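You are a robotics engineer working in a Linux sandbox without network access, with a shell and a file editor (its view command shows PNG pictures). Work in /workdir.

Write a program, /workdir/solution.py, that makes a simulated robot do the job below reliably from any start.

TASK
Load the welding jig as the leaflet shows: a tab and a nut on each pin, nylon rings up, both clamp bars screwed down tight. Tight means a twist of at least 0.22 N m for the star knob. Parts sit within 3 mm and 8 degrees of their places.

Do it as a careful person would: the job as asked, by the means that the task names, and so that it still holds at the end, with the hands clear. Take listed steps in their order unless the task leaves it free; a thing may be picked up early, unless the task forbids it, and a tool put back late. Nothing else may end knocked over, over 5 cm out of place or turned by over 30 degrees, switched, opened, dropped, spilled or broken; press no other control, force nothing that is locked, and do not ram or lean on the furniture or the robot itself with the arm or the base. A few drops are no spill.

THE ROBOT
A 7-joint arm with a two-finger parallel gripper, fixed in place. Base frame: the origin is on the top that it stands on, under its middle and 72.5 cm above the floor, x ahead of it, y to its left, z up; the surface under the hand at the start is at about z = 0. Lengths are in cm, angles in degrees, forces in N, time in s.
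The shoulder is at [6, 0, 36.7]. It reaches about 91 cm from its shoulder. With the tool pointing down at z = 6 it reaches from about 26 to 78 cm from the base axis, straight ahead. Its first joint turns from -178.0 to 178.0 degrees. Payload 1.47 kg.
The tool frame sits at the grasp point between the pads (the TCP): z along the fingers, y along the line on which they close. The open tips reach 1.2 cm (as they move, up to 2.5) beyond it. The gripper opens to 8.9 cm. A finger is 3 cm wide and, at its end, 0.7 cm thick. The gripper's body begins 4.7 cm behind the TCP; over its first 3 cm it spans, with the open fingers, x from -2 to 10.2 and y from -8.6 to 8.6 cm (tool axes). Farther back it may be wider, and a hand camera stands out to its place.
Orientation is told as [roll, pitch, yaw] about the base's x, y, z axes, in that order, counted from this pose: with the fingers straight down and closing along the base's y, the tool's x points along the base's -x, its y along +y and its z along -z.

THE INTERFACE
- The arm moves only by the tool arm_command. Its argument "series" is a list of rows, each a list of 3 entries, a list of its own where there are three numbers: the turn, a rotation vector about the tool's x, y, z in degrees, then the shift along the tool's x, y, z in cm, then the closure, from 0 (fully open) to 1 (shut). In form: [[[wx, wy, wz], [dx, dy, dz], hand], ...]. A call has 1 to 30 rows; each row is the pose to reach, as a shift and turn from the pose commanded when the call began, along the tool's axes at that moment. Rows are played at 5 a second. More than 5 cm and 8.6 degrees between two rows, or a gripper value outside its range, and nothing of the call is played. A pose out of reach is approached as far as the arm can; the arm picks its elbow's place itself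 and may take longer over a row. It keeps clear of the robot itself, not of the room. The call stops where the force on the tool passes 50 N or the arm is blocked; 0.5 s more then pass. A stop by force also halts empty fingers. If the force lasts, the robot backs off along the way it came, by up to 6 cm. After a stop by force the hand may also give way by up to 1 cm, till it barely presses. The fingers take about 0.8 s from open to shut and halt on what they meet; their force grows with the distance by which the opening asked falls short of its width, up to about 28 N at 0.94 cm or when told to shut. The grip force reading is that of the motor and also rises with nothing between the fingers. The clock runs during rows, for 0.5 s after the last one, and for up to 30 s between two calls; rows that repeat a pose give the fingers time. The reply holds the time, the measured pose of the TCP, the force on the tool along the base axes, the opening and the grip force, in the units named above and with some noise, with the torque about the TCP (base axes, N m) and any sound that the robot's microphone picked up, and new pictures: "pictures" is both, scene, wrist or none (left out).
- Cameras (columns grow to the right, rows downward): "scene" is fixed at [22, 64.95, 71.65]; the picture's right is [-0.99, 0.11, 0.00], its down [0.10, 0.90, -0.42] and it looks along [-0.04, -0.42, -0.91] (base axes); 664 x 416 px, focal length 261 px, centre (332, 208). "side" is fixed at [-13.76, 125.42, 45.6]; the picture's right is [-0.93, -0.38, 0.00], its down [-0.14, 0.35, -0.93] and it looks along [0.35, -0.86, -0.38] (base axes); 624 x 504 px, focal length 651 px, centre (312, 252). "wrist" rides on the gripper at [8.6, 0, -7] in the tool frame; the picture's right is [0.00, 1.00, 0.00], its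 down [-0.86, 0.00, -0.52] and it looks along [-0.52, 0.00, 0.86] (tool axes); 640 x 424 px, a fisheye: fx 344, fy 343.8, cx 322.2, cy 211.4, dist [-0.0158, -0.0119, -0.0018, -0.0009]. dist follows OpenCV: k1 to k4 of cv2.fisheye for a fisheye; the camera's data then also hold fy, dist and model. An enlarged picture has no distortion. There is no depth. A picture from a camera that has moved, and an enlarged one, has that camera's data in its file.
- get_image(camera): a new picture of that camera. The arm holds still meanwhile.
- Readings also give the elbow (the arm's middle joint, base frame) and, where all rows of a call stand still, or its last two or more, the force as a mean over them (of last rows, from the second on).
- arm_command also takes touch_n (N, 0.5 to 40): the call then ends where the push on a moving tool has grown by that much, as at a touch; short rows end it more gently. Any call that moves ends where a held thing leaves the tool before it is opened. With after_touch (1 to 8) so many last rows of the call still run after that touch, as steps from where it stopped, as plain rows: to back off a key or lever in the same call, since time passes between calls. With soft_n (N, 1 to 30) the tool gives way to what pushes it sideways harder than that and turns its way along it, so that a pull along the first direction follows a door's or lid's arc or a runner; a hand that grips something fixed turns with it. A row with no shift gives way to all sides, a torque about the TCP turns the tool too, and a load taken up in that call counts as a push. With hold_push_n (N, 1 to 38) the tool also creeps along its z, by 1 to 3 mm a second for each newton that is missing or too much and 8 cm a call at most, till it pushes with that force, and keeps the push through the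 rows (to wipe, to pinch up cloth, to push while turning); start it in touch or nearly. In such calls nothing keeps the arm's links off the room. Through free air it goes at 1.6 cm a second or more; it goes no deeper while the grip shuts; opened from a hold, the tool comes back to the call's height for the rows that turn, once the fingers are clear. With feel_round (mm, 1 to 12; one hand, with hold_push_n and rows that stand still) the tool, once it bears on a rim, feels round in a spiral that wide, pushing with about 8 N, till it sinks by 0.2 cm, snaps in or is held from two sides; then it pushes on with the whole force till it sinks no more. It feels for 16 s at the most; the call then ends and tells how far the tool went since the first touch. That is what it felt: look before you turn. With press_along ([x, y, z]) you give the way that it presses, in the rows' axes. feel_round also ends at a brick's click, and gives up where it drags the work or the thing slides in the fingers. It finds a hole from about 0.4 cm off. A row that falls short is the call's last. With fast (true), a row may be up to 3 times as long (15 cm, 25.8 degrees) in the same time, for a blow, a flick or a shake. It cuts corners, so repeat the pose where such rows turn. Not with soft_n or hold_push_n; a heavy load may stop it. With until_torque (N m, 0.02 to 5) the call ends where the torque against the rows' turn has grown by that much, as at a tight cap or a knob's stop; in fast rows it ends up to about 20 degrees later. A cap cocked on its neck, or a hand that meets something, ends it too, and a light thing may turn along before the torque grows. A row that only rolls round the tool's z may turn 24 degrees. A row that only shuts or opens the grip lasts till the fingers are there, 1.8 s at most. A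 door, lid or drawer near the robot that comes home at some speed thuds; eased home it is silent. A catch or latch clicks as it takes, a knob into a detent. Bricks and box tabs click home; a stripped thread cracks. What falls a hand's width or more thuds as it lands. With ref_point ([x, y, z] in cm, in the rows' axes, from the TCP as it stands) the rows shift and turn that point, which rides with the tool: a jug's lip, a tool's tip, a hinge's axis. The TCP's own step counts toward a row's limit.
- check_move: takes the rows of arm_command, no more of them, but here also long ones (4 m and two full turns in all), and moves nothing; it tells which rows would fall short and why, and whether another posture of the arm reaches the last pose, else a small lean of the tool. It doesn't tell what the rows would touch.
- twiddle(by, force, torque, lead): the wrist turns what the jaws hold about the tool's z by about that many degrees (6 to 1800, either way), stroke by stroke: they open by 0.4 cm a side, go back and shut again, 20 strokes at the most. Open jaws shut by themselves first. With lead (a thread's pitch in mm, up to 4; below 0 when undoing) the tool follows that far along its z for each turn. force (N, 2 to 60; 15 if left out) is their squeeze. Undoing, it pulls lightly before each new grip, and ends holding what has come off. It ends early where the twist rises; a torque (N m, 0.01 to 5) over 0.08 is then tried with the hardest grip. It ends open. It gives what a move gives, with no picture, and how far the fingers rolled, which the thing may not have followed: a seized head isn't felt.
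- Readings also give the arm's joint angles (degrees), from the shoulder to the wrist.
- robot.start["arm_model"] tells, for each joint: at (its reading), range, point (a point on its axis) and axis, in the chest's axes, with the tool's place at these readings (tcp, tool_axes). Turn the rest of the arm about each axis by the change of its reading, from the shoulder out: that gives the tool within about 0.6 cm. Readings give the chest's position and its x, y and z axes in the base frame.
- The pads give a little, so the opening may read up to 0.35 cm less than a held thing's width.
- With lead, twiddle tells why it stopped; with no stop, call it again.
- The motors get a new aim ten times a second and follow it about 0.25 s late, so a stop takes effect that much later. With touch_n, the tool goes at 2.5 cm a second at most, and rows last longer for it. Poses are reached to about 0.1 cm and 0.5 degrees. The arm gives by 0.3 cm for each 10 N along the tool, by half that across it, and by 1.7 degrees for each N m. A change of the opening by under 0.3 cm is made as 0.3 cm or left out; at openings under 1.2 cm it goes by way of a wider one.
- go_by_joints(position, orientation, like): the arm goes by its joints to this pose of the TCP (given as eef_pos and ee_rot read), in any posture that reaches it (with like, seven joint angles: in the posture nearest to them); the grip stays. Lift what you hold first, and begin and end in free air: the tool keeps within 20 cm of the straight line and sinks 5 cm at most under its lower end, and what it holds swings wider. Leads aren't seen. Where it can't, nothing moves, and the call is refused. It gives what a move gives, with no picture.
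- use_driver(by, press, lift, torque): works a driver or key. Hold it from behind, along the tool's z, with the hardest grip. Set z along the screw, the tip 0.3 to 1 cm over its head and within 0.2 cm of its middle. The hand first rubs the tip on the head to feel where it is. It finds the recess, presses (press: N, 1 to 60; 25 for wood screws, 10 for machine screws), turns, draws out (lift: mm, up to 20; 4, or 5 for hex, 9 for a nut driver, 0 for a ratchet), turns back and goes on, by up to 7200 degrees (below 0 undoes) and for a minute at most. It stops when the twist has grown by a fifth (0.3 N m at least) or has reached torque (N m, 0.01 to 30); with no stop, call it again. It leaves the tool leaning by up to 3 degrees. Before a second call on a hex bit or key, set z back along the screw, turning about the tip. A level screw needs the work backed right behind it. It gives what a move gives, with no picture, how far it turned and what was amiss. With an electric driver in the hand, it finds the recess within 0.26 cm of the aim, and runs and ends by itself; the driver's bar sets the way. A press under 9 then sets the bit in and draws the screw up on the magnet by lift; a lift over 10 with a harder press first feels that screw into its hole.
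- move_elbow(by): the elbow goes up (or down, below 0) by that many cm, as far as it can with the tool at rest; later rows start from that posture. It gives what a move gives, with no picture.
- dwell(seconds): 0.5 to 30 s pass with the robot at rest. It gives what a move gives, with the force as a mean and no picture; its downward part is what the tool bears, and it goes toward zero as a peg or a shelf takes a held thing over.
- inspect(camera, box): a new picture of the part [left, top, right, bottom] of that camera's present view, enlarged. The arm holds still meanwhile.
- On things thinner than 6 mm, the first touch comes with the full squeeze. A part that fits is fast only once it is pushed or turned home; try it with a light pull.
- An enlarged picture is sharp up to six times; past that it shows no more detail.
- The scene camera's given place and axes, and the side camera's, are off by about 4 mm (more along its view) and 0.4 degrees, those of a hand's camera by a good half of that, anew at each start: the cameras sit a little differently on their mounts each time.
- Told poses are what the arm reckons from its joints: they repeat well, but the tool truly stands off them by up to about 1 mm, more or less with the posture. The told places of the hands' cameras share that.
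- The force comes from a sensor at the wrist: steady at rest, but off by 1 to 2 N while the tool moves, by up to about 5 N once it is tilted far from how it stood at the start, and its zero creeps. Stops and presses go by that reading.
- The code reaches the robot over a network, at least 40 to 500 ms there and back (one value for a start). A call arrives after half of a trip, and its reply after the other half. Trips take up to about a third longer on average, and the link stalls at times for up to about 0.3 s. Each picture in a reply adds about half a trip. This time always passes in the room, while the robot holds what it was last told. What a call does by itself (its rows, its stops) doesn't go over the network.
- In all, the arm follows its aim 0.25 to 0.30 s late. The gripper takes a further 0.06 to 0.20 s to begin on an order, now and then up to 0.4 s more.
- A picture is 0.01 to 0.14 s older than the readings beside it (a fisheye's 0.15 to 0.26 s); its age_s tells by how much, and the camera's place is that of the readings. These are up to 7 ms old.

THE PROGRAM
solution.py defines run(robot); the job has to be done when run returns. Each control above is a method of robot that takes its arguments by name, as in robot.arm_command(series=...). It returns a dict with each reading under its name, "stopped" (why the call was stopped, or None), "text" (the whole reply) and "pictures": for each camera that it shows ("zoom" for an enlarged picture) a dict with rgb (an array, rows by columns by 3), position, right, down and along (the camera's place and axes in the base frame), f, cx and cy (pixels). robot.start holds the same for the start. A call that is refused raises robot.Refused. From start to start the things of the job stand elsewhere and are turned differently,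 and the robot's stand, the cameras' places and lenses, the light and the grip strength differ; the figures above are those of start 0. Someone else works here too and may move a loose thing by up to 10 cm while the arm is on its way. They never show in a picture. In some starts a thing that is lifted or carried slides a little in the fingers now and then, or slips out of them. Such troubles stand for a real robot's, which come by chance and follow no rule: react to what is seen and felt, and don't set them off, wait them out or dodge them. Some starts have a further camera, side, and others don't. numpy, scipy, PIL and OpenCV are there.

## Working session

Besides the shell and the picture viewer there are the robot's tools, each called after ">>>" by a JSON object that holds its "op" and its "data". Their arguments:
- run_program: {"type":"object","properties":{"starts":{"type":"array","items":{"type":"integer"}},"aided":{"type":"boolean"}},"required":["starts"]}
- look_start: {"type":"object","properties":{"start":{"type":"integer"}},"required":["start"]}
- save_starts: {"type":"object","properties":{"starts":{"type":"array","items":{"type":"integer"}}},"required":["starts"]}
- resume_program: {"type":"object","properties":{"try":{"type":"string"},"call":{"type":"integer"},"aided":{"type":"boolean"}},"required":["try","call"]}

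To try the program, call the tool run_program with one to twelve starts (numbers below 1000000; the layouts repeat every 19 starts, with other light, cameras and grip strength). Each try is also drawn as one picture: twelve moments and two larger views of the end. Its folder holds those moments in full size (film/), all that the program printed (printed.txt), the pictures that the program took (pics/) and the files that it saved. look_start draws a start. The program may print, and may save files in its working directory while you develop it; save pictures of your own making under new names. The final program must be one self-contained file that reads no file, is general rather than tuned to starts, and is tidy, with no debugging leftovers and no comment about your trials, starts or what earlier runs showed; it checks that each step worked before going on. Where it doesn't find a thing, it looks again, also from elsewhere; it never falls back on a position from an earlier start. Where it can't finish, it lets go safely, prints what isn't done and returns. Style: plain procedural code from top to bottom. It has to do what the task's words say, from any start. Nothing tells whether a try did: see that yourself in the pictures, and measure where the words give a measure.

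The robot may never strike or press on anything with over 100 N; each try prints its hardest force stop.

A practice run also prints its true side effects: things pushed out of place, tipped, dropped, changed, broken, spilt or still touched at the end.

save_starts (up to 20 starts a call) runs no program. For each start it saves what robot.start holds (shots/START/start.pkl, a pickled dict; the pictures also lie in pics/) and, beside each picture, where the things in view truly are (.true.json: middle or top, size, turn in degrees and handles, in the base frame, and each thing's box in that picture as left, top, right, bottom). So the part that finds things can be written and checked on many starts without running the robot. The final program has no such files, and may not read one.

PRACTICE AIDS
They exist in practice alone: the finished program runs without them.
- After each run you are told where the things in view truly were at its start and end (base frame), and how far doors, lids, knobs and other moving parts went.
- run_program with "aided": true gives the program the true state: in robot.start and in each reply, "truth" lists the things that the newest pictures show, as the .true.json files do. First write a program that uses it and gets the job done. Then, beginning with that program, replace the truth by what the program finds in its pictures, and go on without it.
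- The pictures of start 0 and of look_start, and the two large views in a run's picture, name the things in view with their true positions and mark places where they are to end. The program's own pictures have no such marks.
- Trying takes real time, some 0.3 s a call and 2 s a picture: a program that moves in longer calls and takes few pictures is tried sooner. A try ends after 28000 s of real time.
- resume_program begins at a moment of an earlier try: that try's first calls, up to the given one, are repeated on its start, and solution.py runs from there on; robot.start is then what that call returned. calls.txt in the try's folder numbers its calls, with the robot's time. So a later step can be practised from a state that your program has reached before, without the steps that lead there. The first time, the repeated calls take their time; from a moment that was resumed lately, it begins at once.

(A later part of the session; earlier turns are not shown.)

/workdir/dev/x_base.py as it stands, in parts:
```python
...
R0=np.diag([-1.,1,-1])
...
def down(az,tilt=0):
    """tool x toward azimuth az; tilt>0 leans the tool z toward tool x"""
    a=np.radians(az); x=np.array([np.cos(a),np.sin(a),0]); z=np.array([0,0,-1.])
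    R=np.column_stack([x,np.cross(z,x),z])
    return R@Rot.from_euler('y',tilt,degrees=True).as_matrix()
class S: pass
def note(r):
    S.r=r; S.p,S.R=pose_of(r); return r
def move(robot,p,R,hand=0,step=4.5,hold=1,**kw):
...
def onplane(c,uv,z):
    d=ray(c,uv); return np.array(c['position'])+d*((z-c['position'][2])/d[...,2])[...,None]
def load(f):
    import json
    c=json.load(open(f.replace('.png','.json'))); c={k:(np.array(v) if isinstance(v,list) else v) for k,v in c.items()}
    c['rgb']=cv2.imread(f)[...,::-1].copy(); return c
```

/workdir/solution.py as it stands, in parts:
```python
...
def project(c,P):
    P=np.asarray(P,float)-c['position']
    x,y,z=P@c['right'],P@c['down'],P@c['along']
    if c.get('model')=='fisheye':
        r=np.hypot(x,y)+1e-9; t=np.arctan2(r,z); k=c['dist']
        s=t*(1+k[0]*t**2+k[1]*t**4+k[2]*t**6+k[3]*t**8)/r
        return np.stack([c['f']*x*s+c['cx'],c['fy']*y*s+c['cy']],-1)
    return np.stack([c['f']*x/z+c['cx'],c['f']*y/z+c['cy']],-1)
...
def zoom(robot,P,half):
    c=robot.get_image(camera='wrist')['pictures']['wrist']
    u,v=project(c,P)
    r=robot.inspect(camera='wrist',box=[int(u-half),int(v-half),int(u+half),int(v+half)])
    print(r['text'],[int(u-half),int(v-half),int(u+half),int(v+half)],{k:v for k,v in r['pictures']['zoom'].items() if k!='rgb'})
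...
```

>>> {"op": "run_program", "data": {"starts": [0]}}

```text
start 0: the program crashed; ended at 5 s after 4 calls; force stops 0; side effects: none; picture: runs/004_start0/film.png
truly, at the start (base frame, cm): strap tab middle [12.2, 75.1, 2.3], turned 17.0 degrees; nylon insert nut middle [22.5, -3.3, 0.6], turned -80.0 degrees; strap tab middle [21.1, 77.5, 2.3], turned 12.0 degrees; nylon insert nut middle [31.1, 9.6, 0.6], turned 166.0 degrees; strap tab middle [14.3, 67.4, 2.3], turned 14.0 degrees; nylon insert nut middle [34.2, 49.8, 0.6], turned 24.0 degrees; strap tab middle [23.2, 69.8, 2.3], turned 18.0 degrees; nylon insert nut middle [11.3, 29.7, 0.6], turned -108.0 degrees; clamp bar middle [11.3, 47.1, 0.7], turned -163.0 degrees; clamp bar middle [19.8, 18.7, 0.7], turned 160.0 degrees; star knob middle [31.4, 18.2, 1.4], turned 40.0 degrees; star knob middle [34.5, 30.6, 1.4], turned -124.0 degrees
truly, at the end (base frame, cm): strap tab middle [12.2, 75.1, 2.3], turned 17.0 degrees; nylon insert nut middle [22.5, -3.3, 0.6], turned -80.0 degrees; strap tab middle [21.1, 77.5, 2.3], turned 12.0 degrees; nylon insert nut middle [31.1, 9.6, 0.6], turned 166.0 degrees; strap tab middle [14.3, 67.4, 2.3], turned 14.0 degrees; nylon insert nut middle [34.2, 49.8, 0.6], turned 24.0 degrees; strap tab middle [23.2, 69.8, 2.3], turned 18.0 degrees; nylon insert nut middle [11.3, 29.7, 0.6], turned -108.0 degrees; clamp bar middle [11.3, 47.1, 0.7], turned -163.0 degrees; clamp bar middle [19.8, 18.7, 0.7], turned 160.0 degrees; star knob middle [31.4, 18.2, 1.4], turned 40.0 degrees; star knob middle [34.5, 30.6, 1.4], turned -124.0 degrees; leaflet middle [52.3, 40.9, 13.3], turned -101.0 degrees; parts board middle [17.7, 72.5, 1.0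], turned -75.0 degrees
move [10. 44. 30.] -> [10.01, 43.95, 29.99] [0.0, 0.0, -0.1] [86.3, -3.6, -1.5, 125.7, -0.1, 58.0, -95.1] None t 1.9 w 8.9 F [-0.1, 0.2, -0.3]
move [24. 44. 24.] -> [23.98, 44.09, 24.02] [0.0, 0.0, 0.0] [75.7, 7.4, -8.1, 123.2, 1.4, 49.4, -113.2] None t 3.8 w 8.9 F [0.1, 0.1, -0.1]
Traceback (most recent call last):
  File "solution.py", line 54, in run
    zoom(robot,[25,44,2],200)
    ~~~~^^^^^^^^^^^^^^^^^^^^^
  File "solution.py", line 48, in zoom
    r=robot.inspect(camera='wrist',box=[int(u-half),int(v-half),int(u+half),int(v+half)])
Refused: -66 is not a number from 0 to 424
```

```bash
cd /workdir; python3 - <<'E'
s=open('solution.py').read()
s=s.replace("    u,v=project(c,P)\n","    u,v=project(c,P); u=np.clip(u,half,640-half); v=np.clip(v,half,424-half)\n")
open('solution.py','w').write(s)
E
```

```text
(no output)
```

>>> {"op": "run_program", "data": {"starts": [0], "aided": true}}

```text
start 0: the program ran to its end; ended at 53 s after 47 calls; force stops 0; side effects: none; picture: runs/005_start0/film.png
truly, at the start (base frame, cm): strap tab middle [12.2, 75.1, 2.3], turned 17.0 degrees; nylon insert nut middle [22.5, -3.3, 0.6], turned -80.0 degrees; strap tab middle [21.1, 77.5, 2.3], turned 12.0 degrees; nylon insert nut middle [31.1, 9.6, 0.6], turned 166.0 degrees; strap tab middle [14.3, 67.4, 2.3], turned 14.0 degrees; nylon insert nut middle [34.2, 49.8, 0.6], turned 24.0 degrees; strap tab middle [23.2, 69.8, 2.3], turned 18.0 degrees; nylon insert nut middle [11.3, 29.7, 0.6], turned -108.0 degrees; clamp bar middle [11.3, 47.1, 0.7], turned -163.0 degrees; clamp bar middle [19.8, 18.7, 0.7], turned 160.0 degrees; star knob middle [31.4, 18.2, 1.4], turned 40.0 degrees; star knob middle [34.5,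 30.6, 1.4], turned -124.0 degrees
truly, at the end (base frame, cm): strap tab middle [12.2, 75.1, 2.3], turned 17.0 degrees; nylon insert nut middle [22.5, -3.3, 0.6], turned -80.0 degrees; strap tab middle [21.1, 77.5, 2.3], turned 12.0 degrees; nylon insert nut middle [31.1, 9.6, 0.6], turned 166.0 degrees; strap tab middle [14.3, 67.4, 2.3], turned 14.0 degrees; nylon insert nut middle [34.2, 49.8, 0.6], turned 24.0 degrees; strap tab middle [23.2, 69.8, 2.3], turned 18.0 degrees; nylon insert nut middle [11.3, 29.7, 0.6], turned -108.0 degrees; clamp bar middle [11.3, 47.1, 0.7], turned -163.0 degrees; clamp bar middle [19.8, 18.7, 0.7], turned 160.0 degrees; star knob middle [31.4, 18.2, 1.4], turned 40.0 degrees; star knob middle [34.5, 30.6, 1.4], turned -124.0 degrees; leaflet middle [52.3, 40.9, 13.3], turned -101.0 degrees; carton of torch cups middle [58.5, 2.0, 4.5], turned -94.0 degrees
3, 0.4]
3.83 times; it has an f, cx and cy of its own [244, 138, 404, 298] {'position': array([ 6.03, 65.26, 16.09]), 'right': array([-0.2444,  0.9697, -0.0032]), 'down': array([0.8299, 0.2108, 0.5166]), 'along': array([ 0.5016,  0.1237, -0.8563]), 'f': 1319.1, 'cx': 312.2, 'cy': 292.4, 'age_s': 0.206}
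move [11.3 47.1 14. ] -> [11.36, 47.04, 13.95] [0.1, 0.0, 17.2] [96.4, 19.0, -12.7, 127.7, 7.6, 33.9, -119.2] None t 40.1 w 8.9 F [0.1, 0.1, 0.1]
move [11.3 47.1  8. ] -> [11.29, 47.17, 7.94] [0.0, 0.1, 17.2] [93.5, 28.0, -9.2, 126.9, 10.2, 25.8, -121.0] None t 41.5 w 8.9 F [0.2, 0.1, 0.3]
2.20 times; it has an f, cx and cy of its own [190, 82, 450, 342] {'position': array([ 3.16, 44.61, 15.03]), 'right': array([-0.2976,  0.9547,  0.001 ]), 'down': array([0.8178, 0.2544, 0.5162]), 'along': array([ 0.4925,  0.1544, -0.8565]), 'f': 757.1, 'cx': 325.9, 'cy': 318.2, 'age_s': 0.2}
move [11.3 29.7  8. ] -> [11.24, 29.64, 8.0] [0.1, 0.3, -90.4] [123.2, 10.0, -35.5, 161.6, 30.2, 11.5, -31.3] None t 46.2 w 8.9 F [0.0, 0.2, -0.3]
6.94 times; it has an f, cx and cy of its own [282, 168, 362, 248] {'position': array([11.31, 38.17, 15.06]), 'right': array([ 1.    , -0.0036,  0.0017]), 'down': array([-0.004 , -0.8585,  0.5128]), 'along': array([-4.000e-04, -5.128e-01, -8.585e-01]), 'f': 2387.5, 'cx': 320.9, 'cy': 343.8, 'age_s': 0.188}
move [20.  29.7 15. ] -> [19.99, 29.79, 14.97] [0.1, 0.1, -89.9] [119.9, -9.6, -58.1, 157.3, -17.2, 28.8, -12.7] None t 48.6 w 8.9 F [-0.2, -0.3, 0.0]
move [31.4 18.2 15. ] -> [31.37, 18.16, 15.08] [0.0, -0.2, -90.2] [98.7, -19.7, -69.3, 158.9, -35.3, 33.5, -28.7] None t 50.4 w 8.9 F [0.0, 0.0, 0.1]
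move [31.4 18.2  8. ] -> [31.39, 18.23, 7.93] [0.0, 0.1, -89.7] [158.0, -15.7, -132.6, 157.6, -45.0, 16.3, -22.1] None t 52.1 w 8.9 F [0.4, 0.5, 0.0]
5.21 times; it has an f, cx and cy of its own [261, 159, 381, 279] {'position': array([31.4 , 26.77, 15.02]), 'right': array([ 1.0e+00,  6.2e-03, -1.0e-04]), 'down': array([ 0.0053, -0.8565,  0.5161]), 'along': array([ 0.0031, -0.5161, -0.8565]), 'f': 1790.6, 'cx': 326.2, 'cy': 278.6, 'age_s': 0.206}
clock: 52.1
eef_pos: [31.39, 18.23, 7.93]
ee_rot: [0.0, 0.1, -89.7]
ft_force: [0.4, 0.5, 0.0]
torque: [-0.04, 0.07, 0.0]
width: 8.9
gripper_force: 0.1
joint angles: [158.0, -15.7, -132.6, 157.6, -45.0, 16.3, -22.1]
elbow: [18.02, -0.71, 63.91]
joints allow a turn about the tool's z of: [210.0, -170.0]
chest position: [-0.01, -0.01, 36.69]
chest axes: [[1.0, 0.0, 0.0], [0.0, 1.0, 0.0], [0.0, 0.0, 1.0]]
```

```bash
cd /workdir; grep ^move runs/005_start0/printed.txt | cut -c1-150; ls runs/005_start0/pics/*zoom.png | tr '\n' ' '; cat > dev/mont.py <<'E'
import sys,cv2,numpy as np
def mont(ims,out,cols=3,size=640):
    L=[]
    for im in ims:
        name=''
        if isinstance(im,str): name=im.split('/')[-1]; im=cv2.imread(im)
        k=size/max(im.shape[:2]); im=cv2.resize(im,None,fx=k,fy=k,interpolation=cv2.INTER_AREA if k<1 else cv2.INTER_CUBIC)
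        cv2.putText(im,name,(5,15),0,.5,(0,255,255),1); L.append(im)
    h=max(i.shape[0] for i in L)
    L=[np.pad(i,((0,h-i.shape[0]),(0,size-i.shape[1]),(0,0))) for i in L]
    while len(L)%cols: L.append(L[0]*0)
    cv2.imwrite(out,np.vstack([np.hstack(L[i:i+cols]) for i in range(0,len(L),cols)]))
if __name__=='__main__':
    mont(sys.argv[4:],sys.argv[1],int(sys.argv[2]),int(sys.argv[3]))
E
Z=($(ls runs/005_start0/pics/*zoom.png)); python3 dev/mont.py tmp/a.png 3 640 ${Z[@]:0:6};  python3 dev/mont.py tmp/b.png 3 640 ${Z[@]:7:9}
```

```text
move [10. 44. 30.] -> [9.98, 43.99, 30.01] [0.0, 0.1, -0.1] [86.4, -3.6, -1.5, 125.6, -0.1, 58.0, -95.1] None t 1.7 w 8.9 F [0.0, -0.2, -0.1]
move [24. 44. 24.] -> [24.04, 43.99, 23.95] [0.0, 0.0, -0.1] [75.7, 7.4, -8.2, 123.4, 1.4, 49.3, -113.3] None t 3.5 w 8.9 F [0.0, -0.1, 0.0]
move [24.  52.5 13. ] -> [23.98, 52.6, 12.97] [0.0, 0.0, 0.0] [78.2, 32.2, -7.6, 107.8, 6.3, 40.5, -113.0] None t 6.3 w 8.9 F [0.2, -0.1, 0.2]
move [24.  52.5 13. ] -> [23.97, 52.44, 13.06] [0.1, 0.1, -79.7] [92.9, 34.1, -23.8, 107.8, 19.8, 41.9, -42.4] None t 11.1 w 8.9 F [-0.3, -0.2, 0.1]
move [24.  52.5 13. ] -> [23.99, 52.49, 13.07] [-0.1, -0.1, 179.8] [108.2, 40.6, -41.8, 106.3, 36.4, 47.2, 47.7] None t 15.6 w 8.9 F [0.1, 0.2, 0.1]
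move [24. 44. 24.] -> [24.03, 44.02, 23.94] [0.1, -0.1, 180.0] [125.8, 14.6, -60.5, 122.8, 16.4, 51.2, 55.7] None t 18.2 w 8.9 F [0.2, -0.1, 0.1]
move [24. 44. 24.] -> [24.03, 44.07, 24.02] [0.3, -0.1, -89.8] [114.0, 10.7, -47.6, 123.2, 9.9, 50.0, -29.7] None t 22.6 w 8.9 F [0.0, -0.2, -0.2]
move [17.  52.5  9. ] -> [16.98, 52.44, 9.03] [0.0, -24.9, -0.3] [111.3, 38.6, -27.6, 114.6, -16.0, 30.9, -76.8] None t 26.8 w 8.9 F [-0.3, 0.0, 0.3]
move [38. 30. 16.] -> [38.03, 30.09, 15.98] [0.0, -19.9, 0.2] [90.4, 9.3, -44.8, 145.6, -29.6, 15.8, -105.8] None t 31.9 w 8.9 F [0.0, 0.1, 0.2]
move [20. 50. 16.] -> [20.0, 50.05, 15.95] [0.0, -0.1, -0.1] [90.8, 23.9, -17.2, 116.4, 10.4, 41.1, -112.8] None t 35.1 w 8.9 F [-0.2, -0.1, 0.1]
move [14.3 67.4  9. ] -> [14.26, 67.34, 9.05] [-0.2, 0.1, 14.0] [88.9, 59.8, -9.7, 65.7, 10.2, 55.5, -115.9] None t 37.3 w 8.9 F [-0.1, 0.3, 0.4]
move [11.3 47.1 14. ] -> [11.36, 47.04, 13.95] [0.1, 0.0, 17.2] [96.4, 19.0, -12.7, 127.7, 7.6, 33.9, -119.2] None t 40.1 w 8.9 F [0.1, 0.1, 0.1]
move [11.3 47.1  8. ] -> [11.29, 47.17, 7.94] [0.0, 0.1, 17.2] [93.5, 28.0, -9.2, 126.9, 10.2, 25.8, -121.0] None t 41.5 w 8.9 F [0.2, 0.1, 0.3]
move [11.3 29.7  8. ] -> [11.24, 29.64, 8.0] [0.1, 0.3, -90.4] [123.2, 10.0, -35.5, 161.6, 30.2, 11.5, -31.3] None t 46.2 w 8.9 F [0.0, 0.2, -0.3]
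move [20.  29.7 15. ] -> [19.99, 29.79, 14.97] [0.1, 0.1, -89.9] [119.9, -9.6, -58.1, 157.3, -17.2, 28.8, -12.7] None t 48.6 w 8.9 F [-0.2, -0.3, 0.0]
move [31.4 18.2 15. ] -> [31.37, 18.16, 15.08] [0.0, -0.2, -90.2] [98.7, -19.7, -69.3, 158.9, -35.3, 33.5, -28.7] None t 50.4 w 8.9 F [0.0, 0.0, 0.1]
move [31.4 18.2  8. ] -> [31.39, 18.23, 7.93] [0.0, 0.1, -89.7] [158.0, -15.7, -132.6, 157.6, -45.0, 16.3, -22.1] None t 52.1 w 8.9 F [0.4, 0.5, 0.0]
runs/005_start0/pics/004_zoom.png runs/005_start0/pics/008_zoom.png runs/005_start0/pics/010_zoom.png runs/005_start0/pics/014_zoom.png runs/005_start0/pics/017_zoom.png runs/005_start0/pics/021_zoom.png runs/005_start0/pics/024_zoom.png runs/005_start0/pics/028_zoom.png runs/005_start0/pics/030_zoom.png runs/005_start0/pics/033_zoom.png runs/005_start0/pics/036_zoom.png runs/005_start0/pics/041_zoom.png runs/005_start0/pics/046_zoom.png runs/005_start0/pics/050_zoom.png runs/005_start0/pics/056_zoom.png 
```

View /workdir/tmp/a.png

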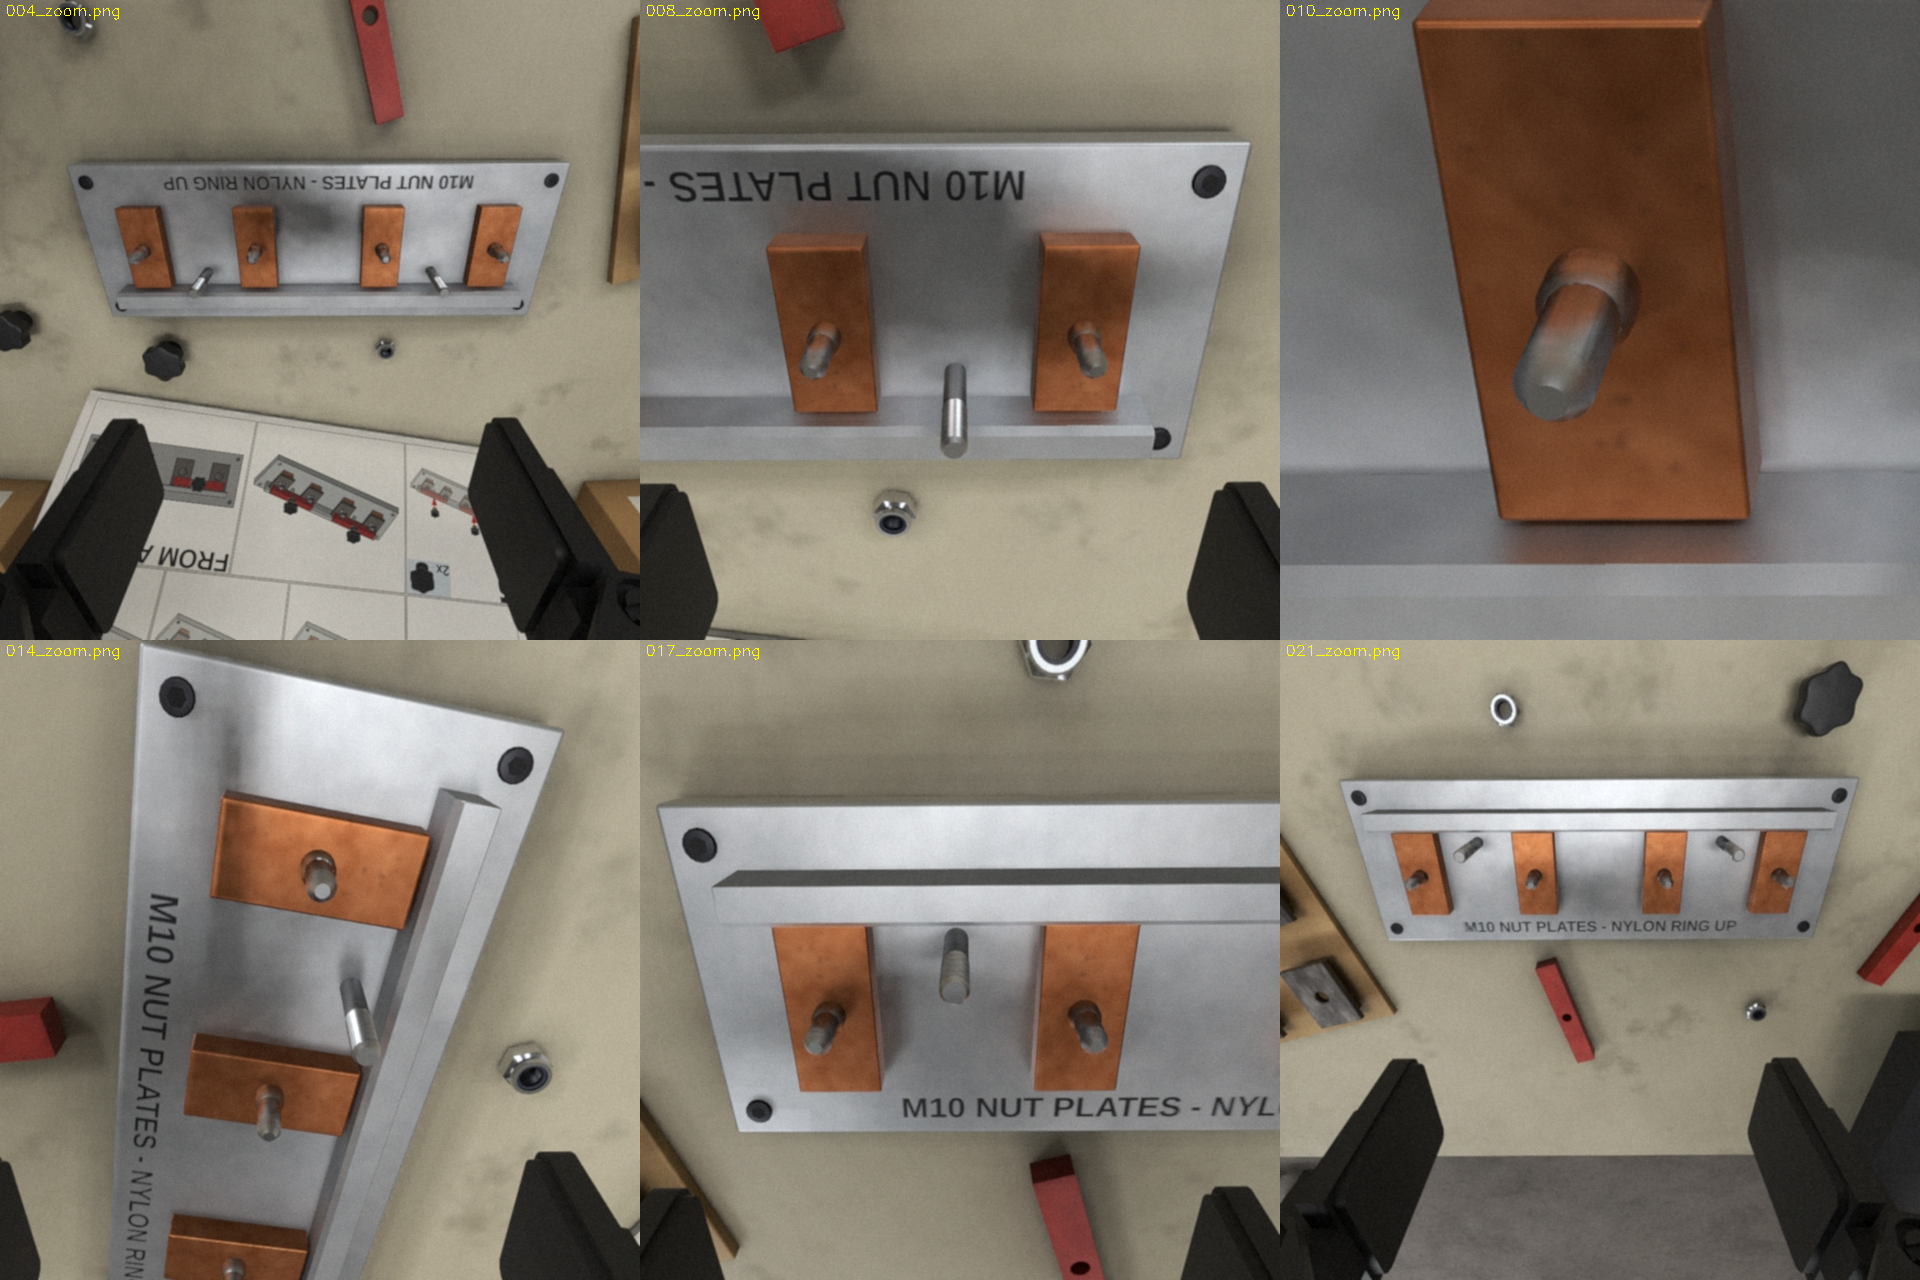

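View /workdir/tmp/b.png

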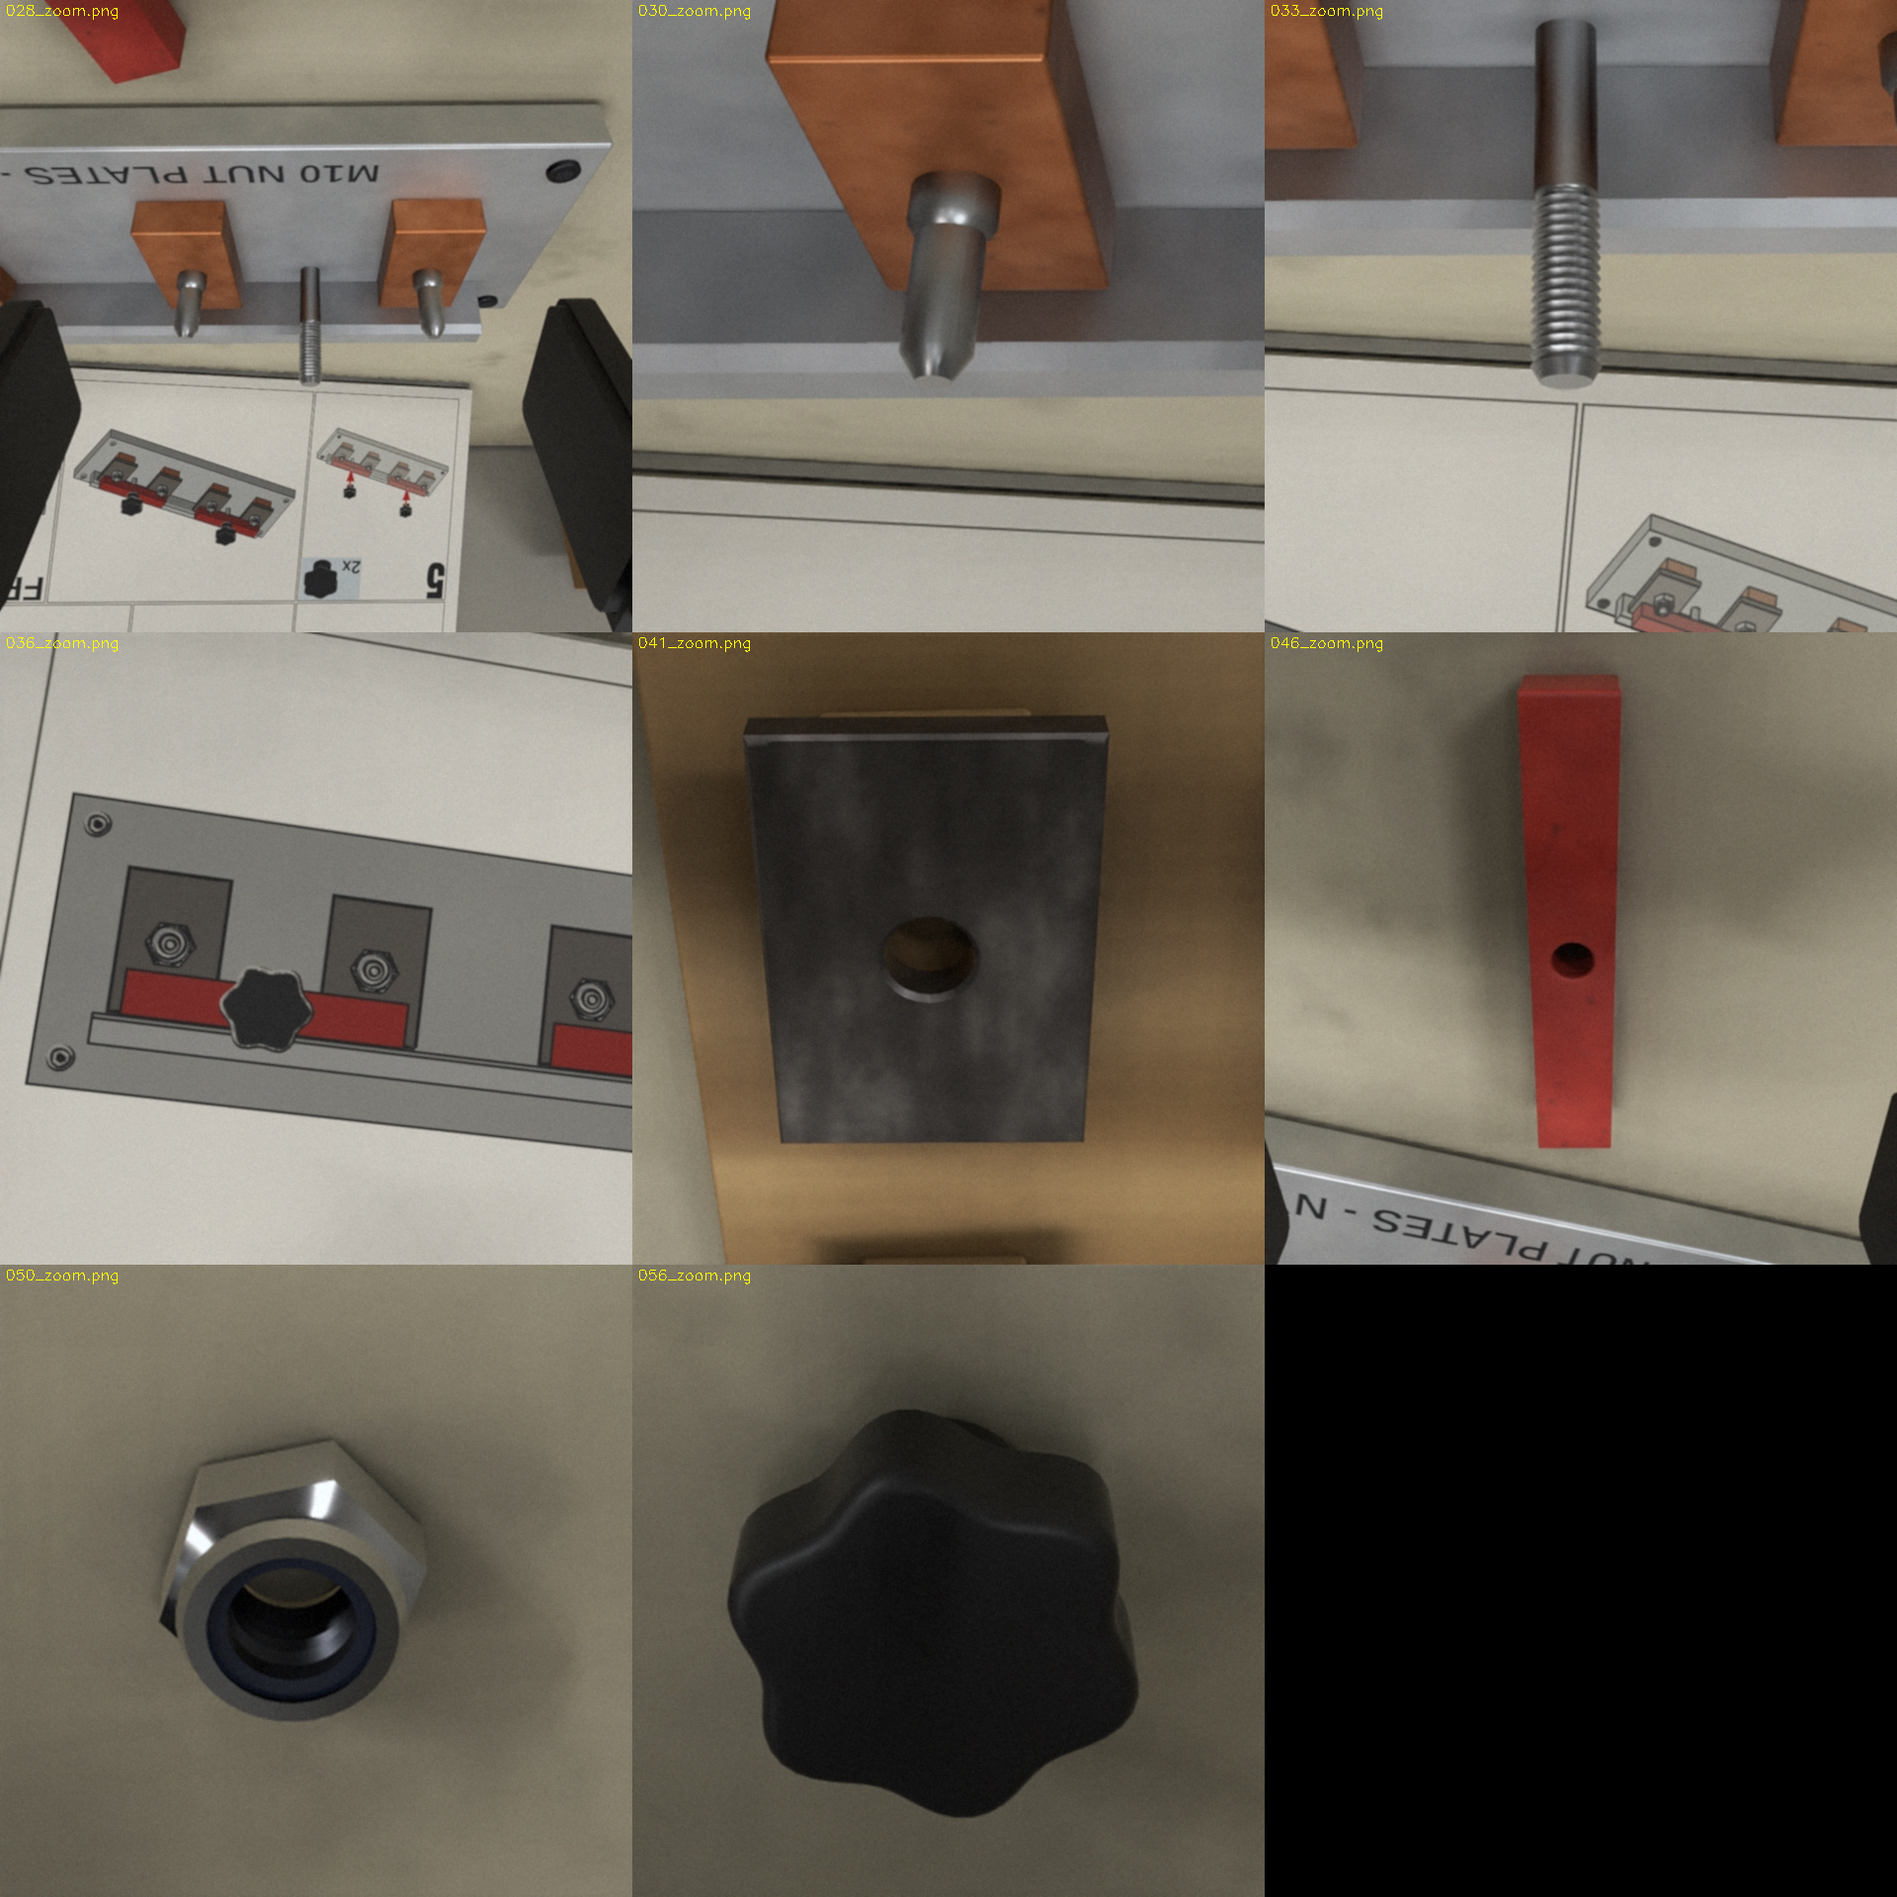

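```bash
cd /workdir; cat > tmp/t.py <<'E'
import sys; sys.path.insert(0,'dev')
from x_base import *
from scipy.optimize import least_squares
C={k:load(f'runs/005_start0/pics/{k:03d}_zoom.png') for k in (4,8,10,14,17,21,28,30,33,41,46,50,56)}
obs={
'A_f_lo':{8:(127,247),17:(476,449),28:(133,236),30:(137,58),14:(184,474)},
'A_f_hi':{8:(226,247),17:(395,449),28:(224,236),30:(417,62),14:(191,413)},
'B_f_lo':{8:(400,246),17:(240,450),28:(397,234),14:(211,256)},
'B_f_hi':{8:(499,246),17:(160,450),28:(492,233),14:(222,160)},
'A_b_hi':{8:(236,411),28:(244,310),30:(481,292)},
'B_b_lo':{8:(395,410),28:(383,309),14:(403,288)},
'B_b_hi':{8:(477,410),28:(456,308),14:(429,196)},
'plate_f':{8:(610,143),17:(99,491),28:(618,146),14:(141,3)},
'plate_b':{8:(541,457),17:(18,167),14:(564,92)},
'screw_f':{8:(569,182),17:(119,470),28:(570,174),14:(177,57)},
'screw_b':{17:(59,205),14:(515,125)},
'pinA':{8:(173,369),17:(456,404),28:(188,340),30:(302,384),14:(269,492),10:(266,403)},
'pinB':{8:(454,367),17:(176,406),28:(439,340),14:(321,248)},
'stud':{8:(314,449),17:(314,354),28:(314,387),33:(305,386),14:(367,416)},
'fence_tb':{17:(73,246),14:(501,168),8:(513,450),28:(487,344)},
'fence_tf':{14:(483,163),8:(513,436),28:(486,337)},
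'fence_ch':{14:(466,160),8:(514,426),28:(486,328)},
}
names=list(obs)
def cam(c,h):
    R=np.column_stack([c['right'],c['down'],c['along']]); d=dict(c)
    d['position']=c['position']+R@h[:3]; R=R@Rot.from_rotvec(h[3:]).as_matrix()
    d['right'],d['down'],d['along']=R.T; return d
def res(x):
    h=x[:6]; P=x[6:].reshape(-1,3); r=[]
    for n,p in zip(names,P):
        for k,uv in obs[n].items(): r+=list(project(cam(C[k],h),p)-uv)
    return np.r_[r,h[:3]/0.25,h[3:]/0.004]
x0=np.r_[np.zeros(6),np.tile([25,52,3.],len(names))]
s=least_squares(res,x0,loss='soft_l1')
print(s.x[:3],np.degrees(s.x[3:6]),np.abs(s.fun).mean())
for n,p in zip(names,s.x[6:].reshape(-1,3)): print(n,np.round(p,2))
h=s.x[:6]
c=cam(C[41],h); print('tab',np.round(onplane(c,[[113,104],[482,102],[457,516],[151,517]],2.6),2)); p=onplane(c,[[251,330],[351,330],[301,287],[301,374]],2.6); print(np.round(p,2),np.linalg.norm(p[0]-p[1]),np.linalg.norm(p[2]-p[3]))
c=cam(C[46],h); print('bar',np.round(onplane(c,[[256,63],[361,63],[350,521],[278,521]],1.4),2)); p=onplane(c,[[289,332],[334,332],[311,313],[311,351]],1.4); print(np.round(p,2),np.linalg.norm(p[0]-p[1]),np.linalg.norm(p[2]-p[3]))
c=cam(C[50],h); p=onplane(c,[[186,366],[404,366],[209,368],[381,368],[231,368],[359,368]],1.2); print('nut',np.round(p,2),[np.linalg.norm(p[i]-p[i+1]) for i in (0,2,4)])
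E
python3 tmp/t.py
```

```text
[0.2237651  0.01322571 0.19824063] [ 0.03815818 -0.12661444  0.24410727] 0.9373205159322857
A_f_lo [21.73 47.08  2.79]
A_f_hi [21.72 49.84  2.86]
B_f_lo [21.72 55.06  2.78]
B_f_hi [21.71 57.84  2.8 ]
A_b_hi [27.48 49.83  2.83]
B_b_lo [27.49 55.15  2.75]
B_b_hi [27.43 57.88  2.81]
plate_f [19.12 60.91  1.57]
plate_b [30.5  60.93  1.63]
screw_f [20.17 59.9   1.74]
screw_b [29.49 59.93  1.74]
pinA [24.63 48.43  5.03]
pinB [24.55 56.5   4.93]
stud [26.62 52.49  5.99]
fence_tb [28.77 59.02  3.67]
fence_tf [28.29 59.05  3.58]
fence_ch [27.9  59.03  3.37]
tab [[12.09 64.72  2.6 ]
 [11.1  68.6   2.6 ]
 [16.76 70.06  2.6 ]
 [17.75 66.16  2.6 ]]
[[14.58 66.81  2.6 ]
 [14.29 67.97  2.6 ]
 [13.85 67.25  2.6 ]
 [15.05 67.54  2.6 ]] 1.2000512997136967 1.241209683824233
bar [[ 6.38 44.59  1.4 ]
 [ 5.85 46.32  1.4 ]
 [16.37 49.54  1.4 ]
 [16.89 47.83  1.4 ]]
[[11.49 46.61  1.4 ]
 [11.22 47.51  1.4 ]
 [10.91 46.92  1.4 ]
 [11.82 47.18  1.4 ]] 0.9445060487104632 0.9414190952914407
nut [[10.58 29.72  1.2 ]
 [12.05 29.71  1.2 ]
 [10.74 29.71  1.2 ]
 [11.89 29.69  1.2 ]
 [10.89 29.7   1.2 ]
 [11.75 29.7   1.2 ]] [np.float64(1.4642676760108966), np.float64(1.1558744347767498), np.float64(0.8601856231851365)]
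```

```bash
cd /workdir; cat dev/x_base.py > solution.py; cat >> solution.py <<'E'
def zoom(robot,cam,P,half):
    c=robot.start['pictures'][cam]; H,W=c['rgb'].shape[:2]
    u,v=project(c,P); u=np.clip(u,half,W-half); v=np.clip(v,half,H-half)
    r=robot.inspect(camera=cam,box=[int(u-half),int(v-half),int(u+half),int(v+half)])
def gj(robot,p,R,like=None):
    e=Rot.from_matrix(R@R0).as_euler('xyz',degrees=True)
    kw={} if like is None else dict(like=like)
    try:
        r=note(robot.go_by_joints(position=list(p),orientation=list(e),**kw)); print('GJ',p,r['eef_pos'],r['ee_rot'],r['joint angles'],r['clock'],r['text'].split('\n')[-1], r['stopped'])
    except robot.Refused as x: print('refused',x)
def chk(robot,p,R,hand=0.6):
    d=S.R.T@(np.array(p)-S.p); w=Rot.from_matrix(S.R.T@R).as_rotvec(degrees=True)
    r=robot.check_move(series=[[list(w),list(d),hand]]); print('CHK',p,{k:v for k,v in r.items() if k!='pictures'})
def run(robot):
    note(robot.start)
    c=robot.start['pictures']['side']
    p=np.array([35,45,22.]); az=np.degrees(np.arctan2(*(c['position']-p)[1::-1]))
    move(robot,p,down(az+180+0),0.75,hold=5,pictures='wrist')
    zoom(robot,'side',p+[0,0,6],120)
    move(robot,p,down(az+90),0.75,hold=2)
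    zoom(robot,'side',p+[0,0,6],120)
    zoom(robot,'side',[0,0,8],120)
    for h in (0.1,0.3,0.5,0.7,0.9,1.0): move(robot,p,down(az+90),h,hold=3)
    print(S.r['text'])
    gj(robot,[30,-7,15],down(-20),[-15,0,0,150,0,20,0])
    zoom(robot,'scene',[0,0,8],80)
    chk(robot,[16,-7,2.6],down(-35))
    chk(robot,[16,-7,2.6],down(-35,-20))
    chk(robot,[16,-7,2.6],down(-35,-35))
    chk(robot,[16,-7,2.6],down(135,35))
    chk(robot,[20,-1,3],down(0,-20))
    chk(robot,[20,-1,3],down(0,0))
    chk(robot,[26,-1,3],down(0,0))
    chk(robot,[85,-1,3],down(0,0))
    r=note(robot.move_elbow(by=20)); print(r['text'])
E
```

```text
(no output)
```

>>> {"op": "run_program", "data": {"starts": [18], "aided": true}}

```text
start 18: the program ran to its end; ended at 20 s after 22 calls; force stops 0; side effects: none; picture: runs/006_start18/film.png
truly, at the start (base frame, cm): strap tab middle [63.5, 52.7, 2.3], turned -59.0 degrees; nylon insert nut middle [30.6, 18.0, 0.6], turned 57.0 degrees; strap tab middle [68.0, 44.7, 2.3], turned -64.0 degrees; nylon insert nut middle [27.1, 2.5, 0.6], turned 79.0 degrees; strap tab middle [56.5, 48.8, 2.3], turned -62.0 degrees; nylon insert nut middle [37.2, -2.5, 0.6], turned 169.0 degrees; strap tab middle [61.0, 40.8, 2.3], turned -58.0 degrees; nylon insert nut middle [15.7, -6.6, 0.6], turned 35.0 degrees; clamp bar middle [28.4, -7.4, 0.7], turned -111.0 degrees; clamp bar middle [28.1, -22.7, 0.7], turned 75.0 degrees; star knob middle [19.7, -1.1, 1.4], turned 89.0 degrees; star knob middle [42.5, -15.6, 1.4], turned -13.0 degrees
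truly, at the end (base frame, cm): strap tab middle [63.5, 52.7, 2.3], turned -59.0 degrees; nylon insert nut middle [30.6, 18.0, 0.6], turned 57.0 degrees; strap tab middle [68.0, 44.7, 2.3], turned -64.0 degrees; nylon insert nut middle [27.1, 2.5, 0.6], turned 79.0 degrees; strap tab middle [56.5, 48.8, 2.3], turned -62.0 degrees; nylon insert nut middle [37.2, -2.5, 0.6], turned 169.0 degrees; strap tab middle [61.0, 40.8, 2.3], turned -58.0 degrees; nylon insert nut middle [15.7, -6.6, 0.6], turned 35.0 degrees; clamp bar middle [28.4, -7.4, 0.7], turned -111.0 degrees; clamp bar middle [28.1, -22.7, 0.7], turned 75.0 degrees; star knob middle [19.7, -1.1, 1.4], turned 89.0 degrees; star knob middle [42.5, -15.6, 1.4], turned -13.0 degrees; carton of torch cups middle [39.2, -36.4, 4.5], turned -139.0 degrees; leaflet middle [63.8, 2.2, 13.3], turned -143.0 degrees
row 1: the arm is stretched; short by 7.2 cm and 3.0 degrees; no clear posture reaches the last pose from here)', 'would fall short': 'row 1 (row 1: the arm is stretched; short by 7.2 cm and 3.0 degrees; no clear posture reaches the last pose from here)', 'truth': [{'name': 'strap tab', 'centre': [63.5, 52.7, 2.3], 'size': [5.8, 4.0, 0.6], 'yaw': -59.0, 'tilt': 0, 'foot_top_z': [2.0, 2.6]}, {'name': 'nylon insert nut', 'centre': [30.6, 18.0, 0.6], 'size': [1.9, 1.6, 1.2], 'yaw': 57.0, 'tilt': 0, 'foot_top_z': [0.0, 1.2]}, {'name': 'strap tab', 'centre': [68.0, 44.7, 2.3], 'size': [5.8, 4.0, 0.6], 'yaw': -64.0, 'tilt': 0, 'foot_top_z': [2.0, 2.6]}, {'name': 'nylon insert nut', 'centre': [27.1, 2.5, 0.6], 'size': [1.9, 1.6, 1.2], 'yaw': 79.0, 'tilt': 0, 'foot_top_z': [0.0, 1.2]}, {'name': 'strap tab', 'centre': [56.5, 48.8, 2.3], 'size': [5.8, 4.0, 0.6], 'yaw': -62.0, 'tilt': 0, 'foot_top_z': [2.0, 2.6]},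 {'name': 'nylon insert nut', 'centre': [37.2, -2.5, 0.6], 'size': [1.9, 1.6, 1.2], 'yaw': 169.0, 'tilt': 0, 'foot_top_z': [0.0, 1.2]}, {'name': 'strap tab', 'centre': [61.0, 40.8, 2.3], 'size': [5.8, 4.0, 0.6], 'yaw': -58.0, 'tilt': 0, 'foot_top_z': [2.0, 2.6]}, {'name': 'nylon insert nut', 'centre': [15.7, -6.6, 0.6], 'size': [1.9, 1.6, 1.2], 'yaw': 35.0, 'tilt': 0, 'foot_top_z': [0.0, 1.2]}, {'name': 'clamp bar', 'centre': [28.4, -7.4, 0.7], 'size': [11.0, 1.8, 1.4], 'yaw': -111.0, 'tilt': 0, 'foot_top_z': [0.0, 1.4]}, {'name': 'clamp bar', 'centre': [28.1, -22.7, 0.7], 'size': [11.0, 1.8, 1.4], 'yaw': 75.0, 'tilt': 0, 'foot_top_z': [0.0, 1.4]}, {'name': 'star knob', 'centre': [19.7, -1.1, 1.4], 'size': [3.6, 3.6, 2.7], 'yaw': 89.0, 'tilt': 0, 'foot_top_z': [0.0, 2.7]}, {'name': 'star knob', 'centre': [42.5, -15.6, 1.4], 'size': [3.6, 3.6, 2.7], 'yaw': -13.0, 'tilt': 0, 'foot_top_z': [0.0, 2.7]}, {'name': 'carton of torch cups', 'centre': [39.2, -36.4, 4.5], 'size': [22.0, 15.0, 9.0], 'yaw': -139.0, 'tilt': 0, 'foot_top_z': [0.0, 9.0]}, {'name': 'leaflet', 'centre': [63.8, 2.2, 13.3], 'size': [42.0, 19.3, 26.5], 'yaw': -143.0, 'tilt': 0, 'foot_top_z': [0.0, 26.5]}]}
clock: 20.0
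eef_pos: [30.01, -7.03, 14.98]
ee_rot: [-0.2, 0.1, 160.0]
ft_force: [0.0, 0.1, 0.1]
torque: [0.0, 0.01, 0.0]
width: 0.0
gripper_force: 22.3
joint angles: [-2.3, -22.5, -18.3, 172.5, -13.7, 29.6, 12.7]
elbow: [-0.68, -1.38, 65.71]
out of reach, approached as far as the arm can: row 1
chest position: [-0.0, 0.01, 36.68]
chest axes: [[1.0, 0.0, 0.0], [0.0, 1.0, 0.0], [0.0, 0.0, 1.0]]
```

```bash
cd /workdir; sed -e "s/'truth'.*//" -e "s/, 'would fall.*//" runs/006_start18/printed.txt | cut -c1-330 | head -42; Z=($(ls runs/006_start18/pics/*zoom.png)); python3 dev/mont.py tmp/a.png 3 624 ${Z[@]} $(ls runs/006_start18/pics/*wrist.png | tail -1)
```

```text
move [35. 45. 22.] -> [34.99, 45.03, 21.96] [-0.1, 0.2, 51.6] [54.8, 19.5, 2.7, 110.2, -1.2, 50.6, -173.5] None t 3.0 w 2.2 F [-0.2, 0.0, 0.2]
move [35. 45. 22.] -> [35.01, 44.98, 22.01] [0.0, 0.1, -38.4] [65.7, 19.5, -9.3, 110.5, 4.1, 50.3, -87.2] None t 6.6 w 2.2 F [-0.1, 0.1, 0.1]
move [35. 45. 22.] -> [35.0, 44.98, 22.03] [0.0, 0.1, -38.4] [65.7, 19.5, -9.3, 110.5, 4.1, 50.3, -87.3] None t 8.3 w 8.03 F [0.0, 0.0, 0.1]
move [35. 45. 22.] -> [35.0, 44.98, 22.03] [0.0, 0.1, -38.4] [65.7, 19.5, -9.3, 110.5, 4.1, 50.3, -87.3] None t 9.8 w 6.23 F [-0.1, 0.0, 0.0]
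move [35. 45. 22.] -> [35.0, 44.98, 22.02] [0.0, 0.1, -38.9] [65.7, 19.5, -9.3, 110.5, 4.1, 50.3, -86.8] None t 11.2 w 4.43 F [0.0, 0.0, 0.1]
move [35. 45. 22.] -> [34.98, 45.02, 21.92] [0.1, -0.1, -38.4] [65.8, 19.6, -9.2, 110.5, 3.8, 50.1, -86.9] None t 12.6 w 2.63 F [-0.2, 0.0, 0.4]
move [35. 45. 22.] -> [35.07, 44.97, 22.02] [0.1, -0.2, -38.4] [65.7, 19.5, -9.3, 110.4, 3.8, 50.3, -87.0] None t 14.0 w 0.86 F [-0.1, 0.0, 0.1]
move [35. 45. 22.] -> [34.99, 45.04, 22.0] [0.1, -0.2, -38.4] [65.8, 19.5, -9.2, 110.4, 3.8, 50.3, -86.9] None t 15.5 w 0.0 F [0.0, -0.1, 0.3]
clock: 15.5
eef_pos: [34.99, 45.04, 22.0]
ee_rot: [0.1, -0.2, -38.4]
ft_force: [0.0, -0.1, 0.3]
mean force: [0.01, -0.05, 0.24]
torque: [0.02, 0.0, 0.0]
width: 0.0
gripper_force: 22.5
joint angles: [65.8, 19.5, -9.2, 110.4, 3.8, 50.3, -86.9]
elbow: [12.82, 13.01, 62.6]
joints allow a turn about the tool's z of: [290.0, -90.0]
chest position: [-0.0, 0.01, 36.68]
chest axes: [[1.0, 0.0, 0.0], [0.0, 1.0, 0.0], [0.0, 0.0, 1.0]]
GJ [30, -7, 15] [29.96, -7.04, 14.95] [-0.3, 0.1, 159.8] [-2.4, -22.6, -18.4, 172.6, -13.7, 29.5, 12.8] 18.2 chest axes: [[1.0, 0.0, 0.0], [0.0, 1.0, 0.0], [0.0, 0.0, 1.0]] None
CHK [16, -7, 2.6] {'stopped': None, 'text': "would fall short: row 1 (row 1: the arm would meet the robot's body; short by 2.6 cm and 2.0 degrees; no clear posture reaches the last pose from here; it does with the tool turned by [-5.0, 30.0, 0.0] degrees about the base axes)"
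CHK [16, -7, 2.6] {'stopped': None, 'text': "would fall short: row 1 (row 1: the arm would meet the robot's body; short by 0.4 cm and 1.0 degrees; no clear posture reaches the last pose from here; it does with the tool turned by [-12.0, 8.0, 5.0] degrees about the base axes)"
CHK [16, -7, 2.6] {'stopped': None, 'text': 'every row is in reach', 'every row is in reach': '', 
CHK [16, -7, 2.6] {'stopped': None, 'text': "would fall short: row 1 (row 1: the arm would meet the robot's body; short by 1.3 cm and 11.0 degrees; no clear posture reaches the last pose from here; it does with the tool turned by [-9.0, 9.0, 9.0] degrees about the base axes)"
CHK [20, -1, 3] {'stopped': None, 'text': 'every row is in reach', 'every row is in reach': '', 
CHK [20, -1, 3] {'stopped': None, 'text': 'every row is in reach', 'every row is in reach': '', 
CHK [26, -1, 3] {'stopped': None, 'text': 'every row is in reach', 'every row is in reach': '', 
CHK [85, -1, 3] {'stopped': None, 'text': 'would fall short: row 1 (row 1: the arm is stretched; short by 7.2 cm and 3.0 degrees; no clear posture reaches the last pose from here)'
clock: 20.0
eef_pos: [30.01, -7.03, 14.98]
ee_rot: [-0.2, 0.1, 160.0]
ft_force: [0.0, 0.1, 0.1]
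torque: [0.0, 0.01, 0.0]
width: 0.0
gripper_force: 22.3
joint angles: [-2.3, -22.5, -18.3, 172.5, -13.7, 29.6, 12.7]
elbow: [-0.68, -1.38, 65.71]
out of reach, approached as far as the arm can: row 1
chest position: [-0.0, 0.01, 36.68]
chest axes: [[1.0, 0.0, 0.0], [0.0, 1.0, 0.0], [0.0, 0.0, 1.0]]
```

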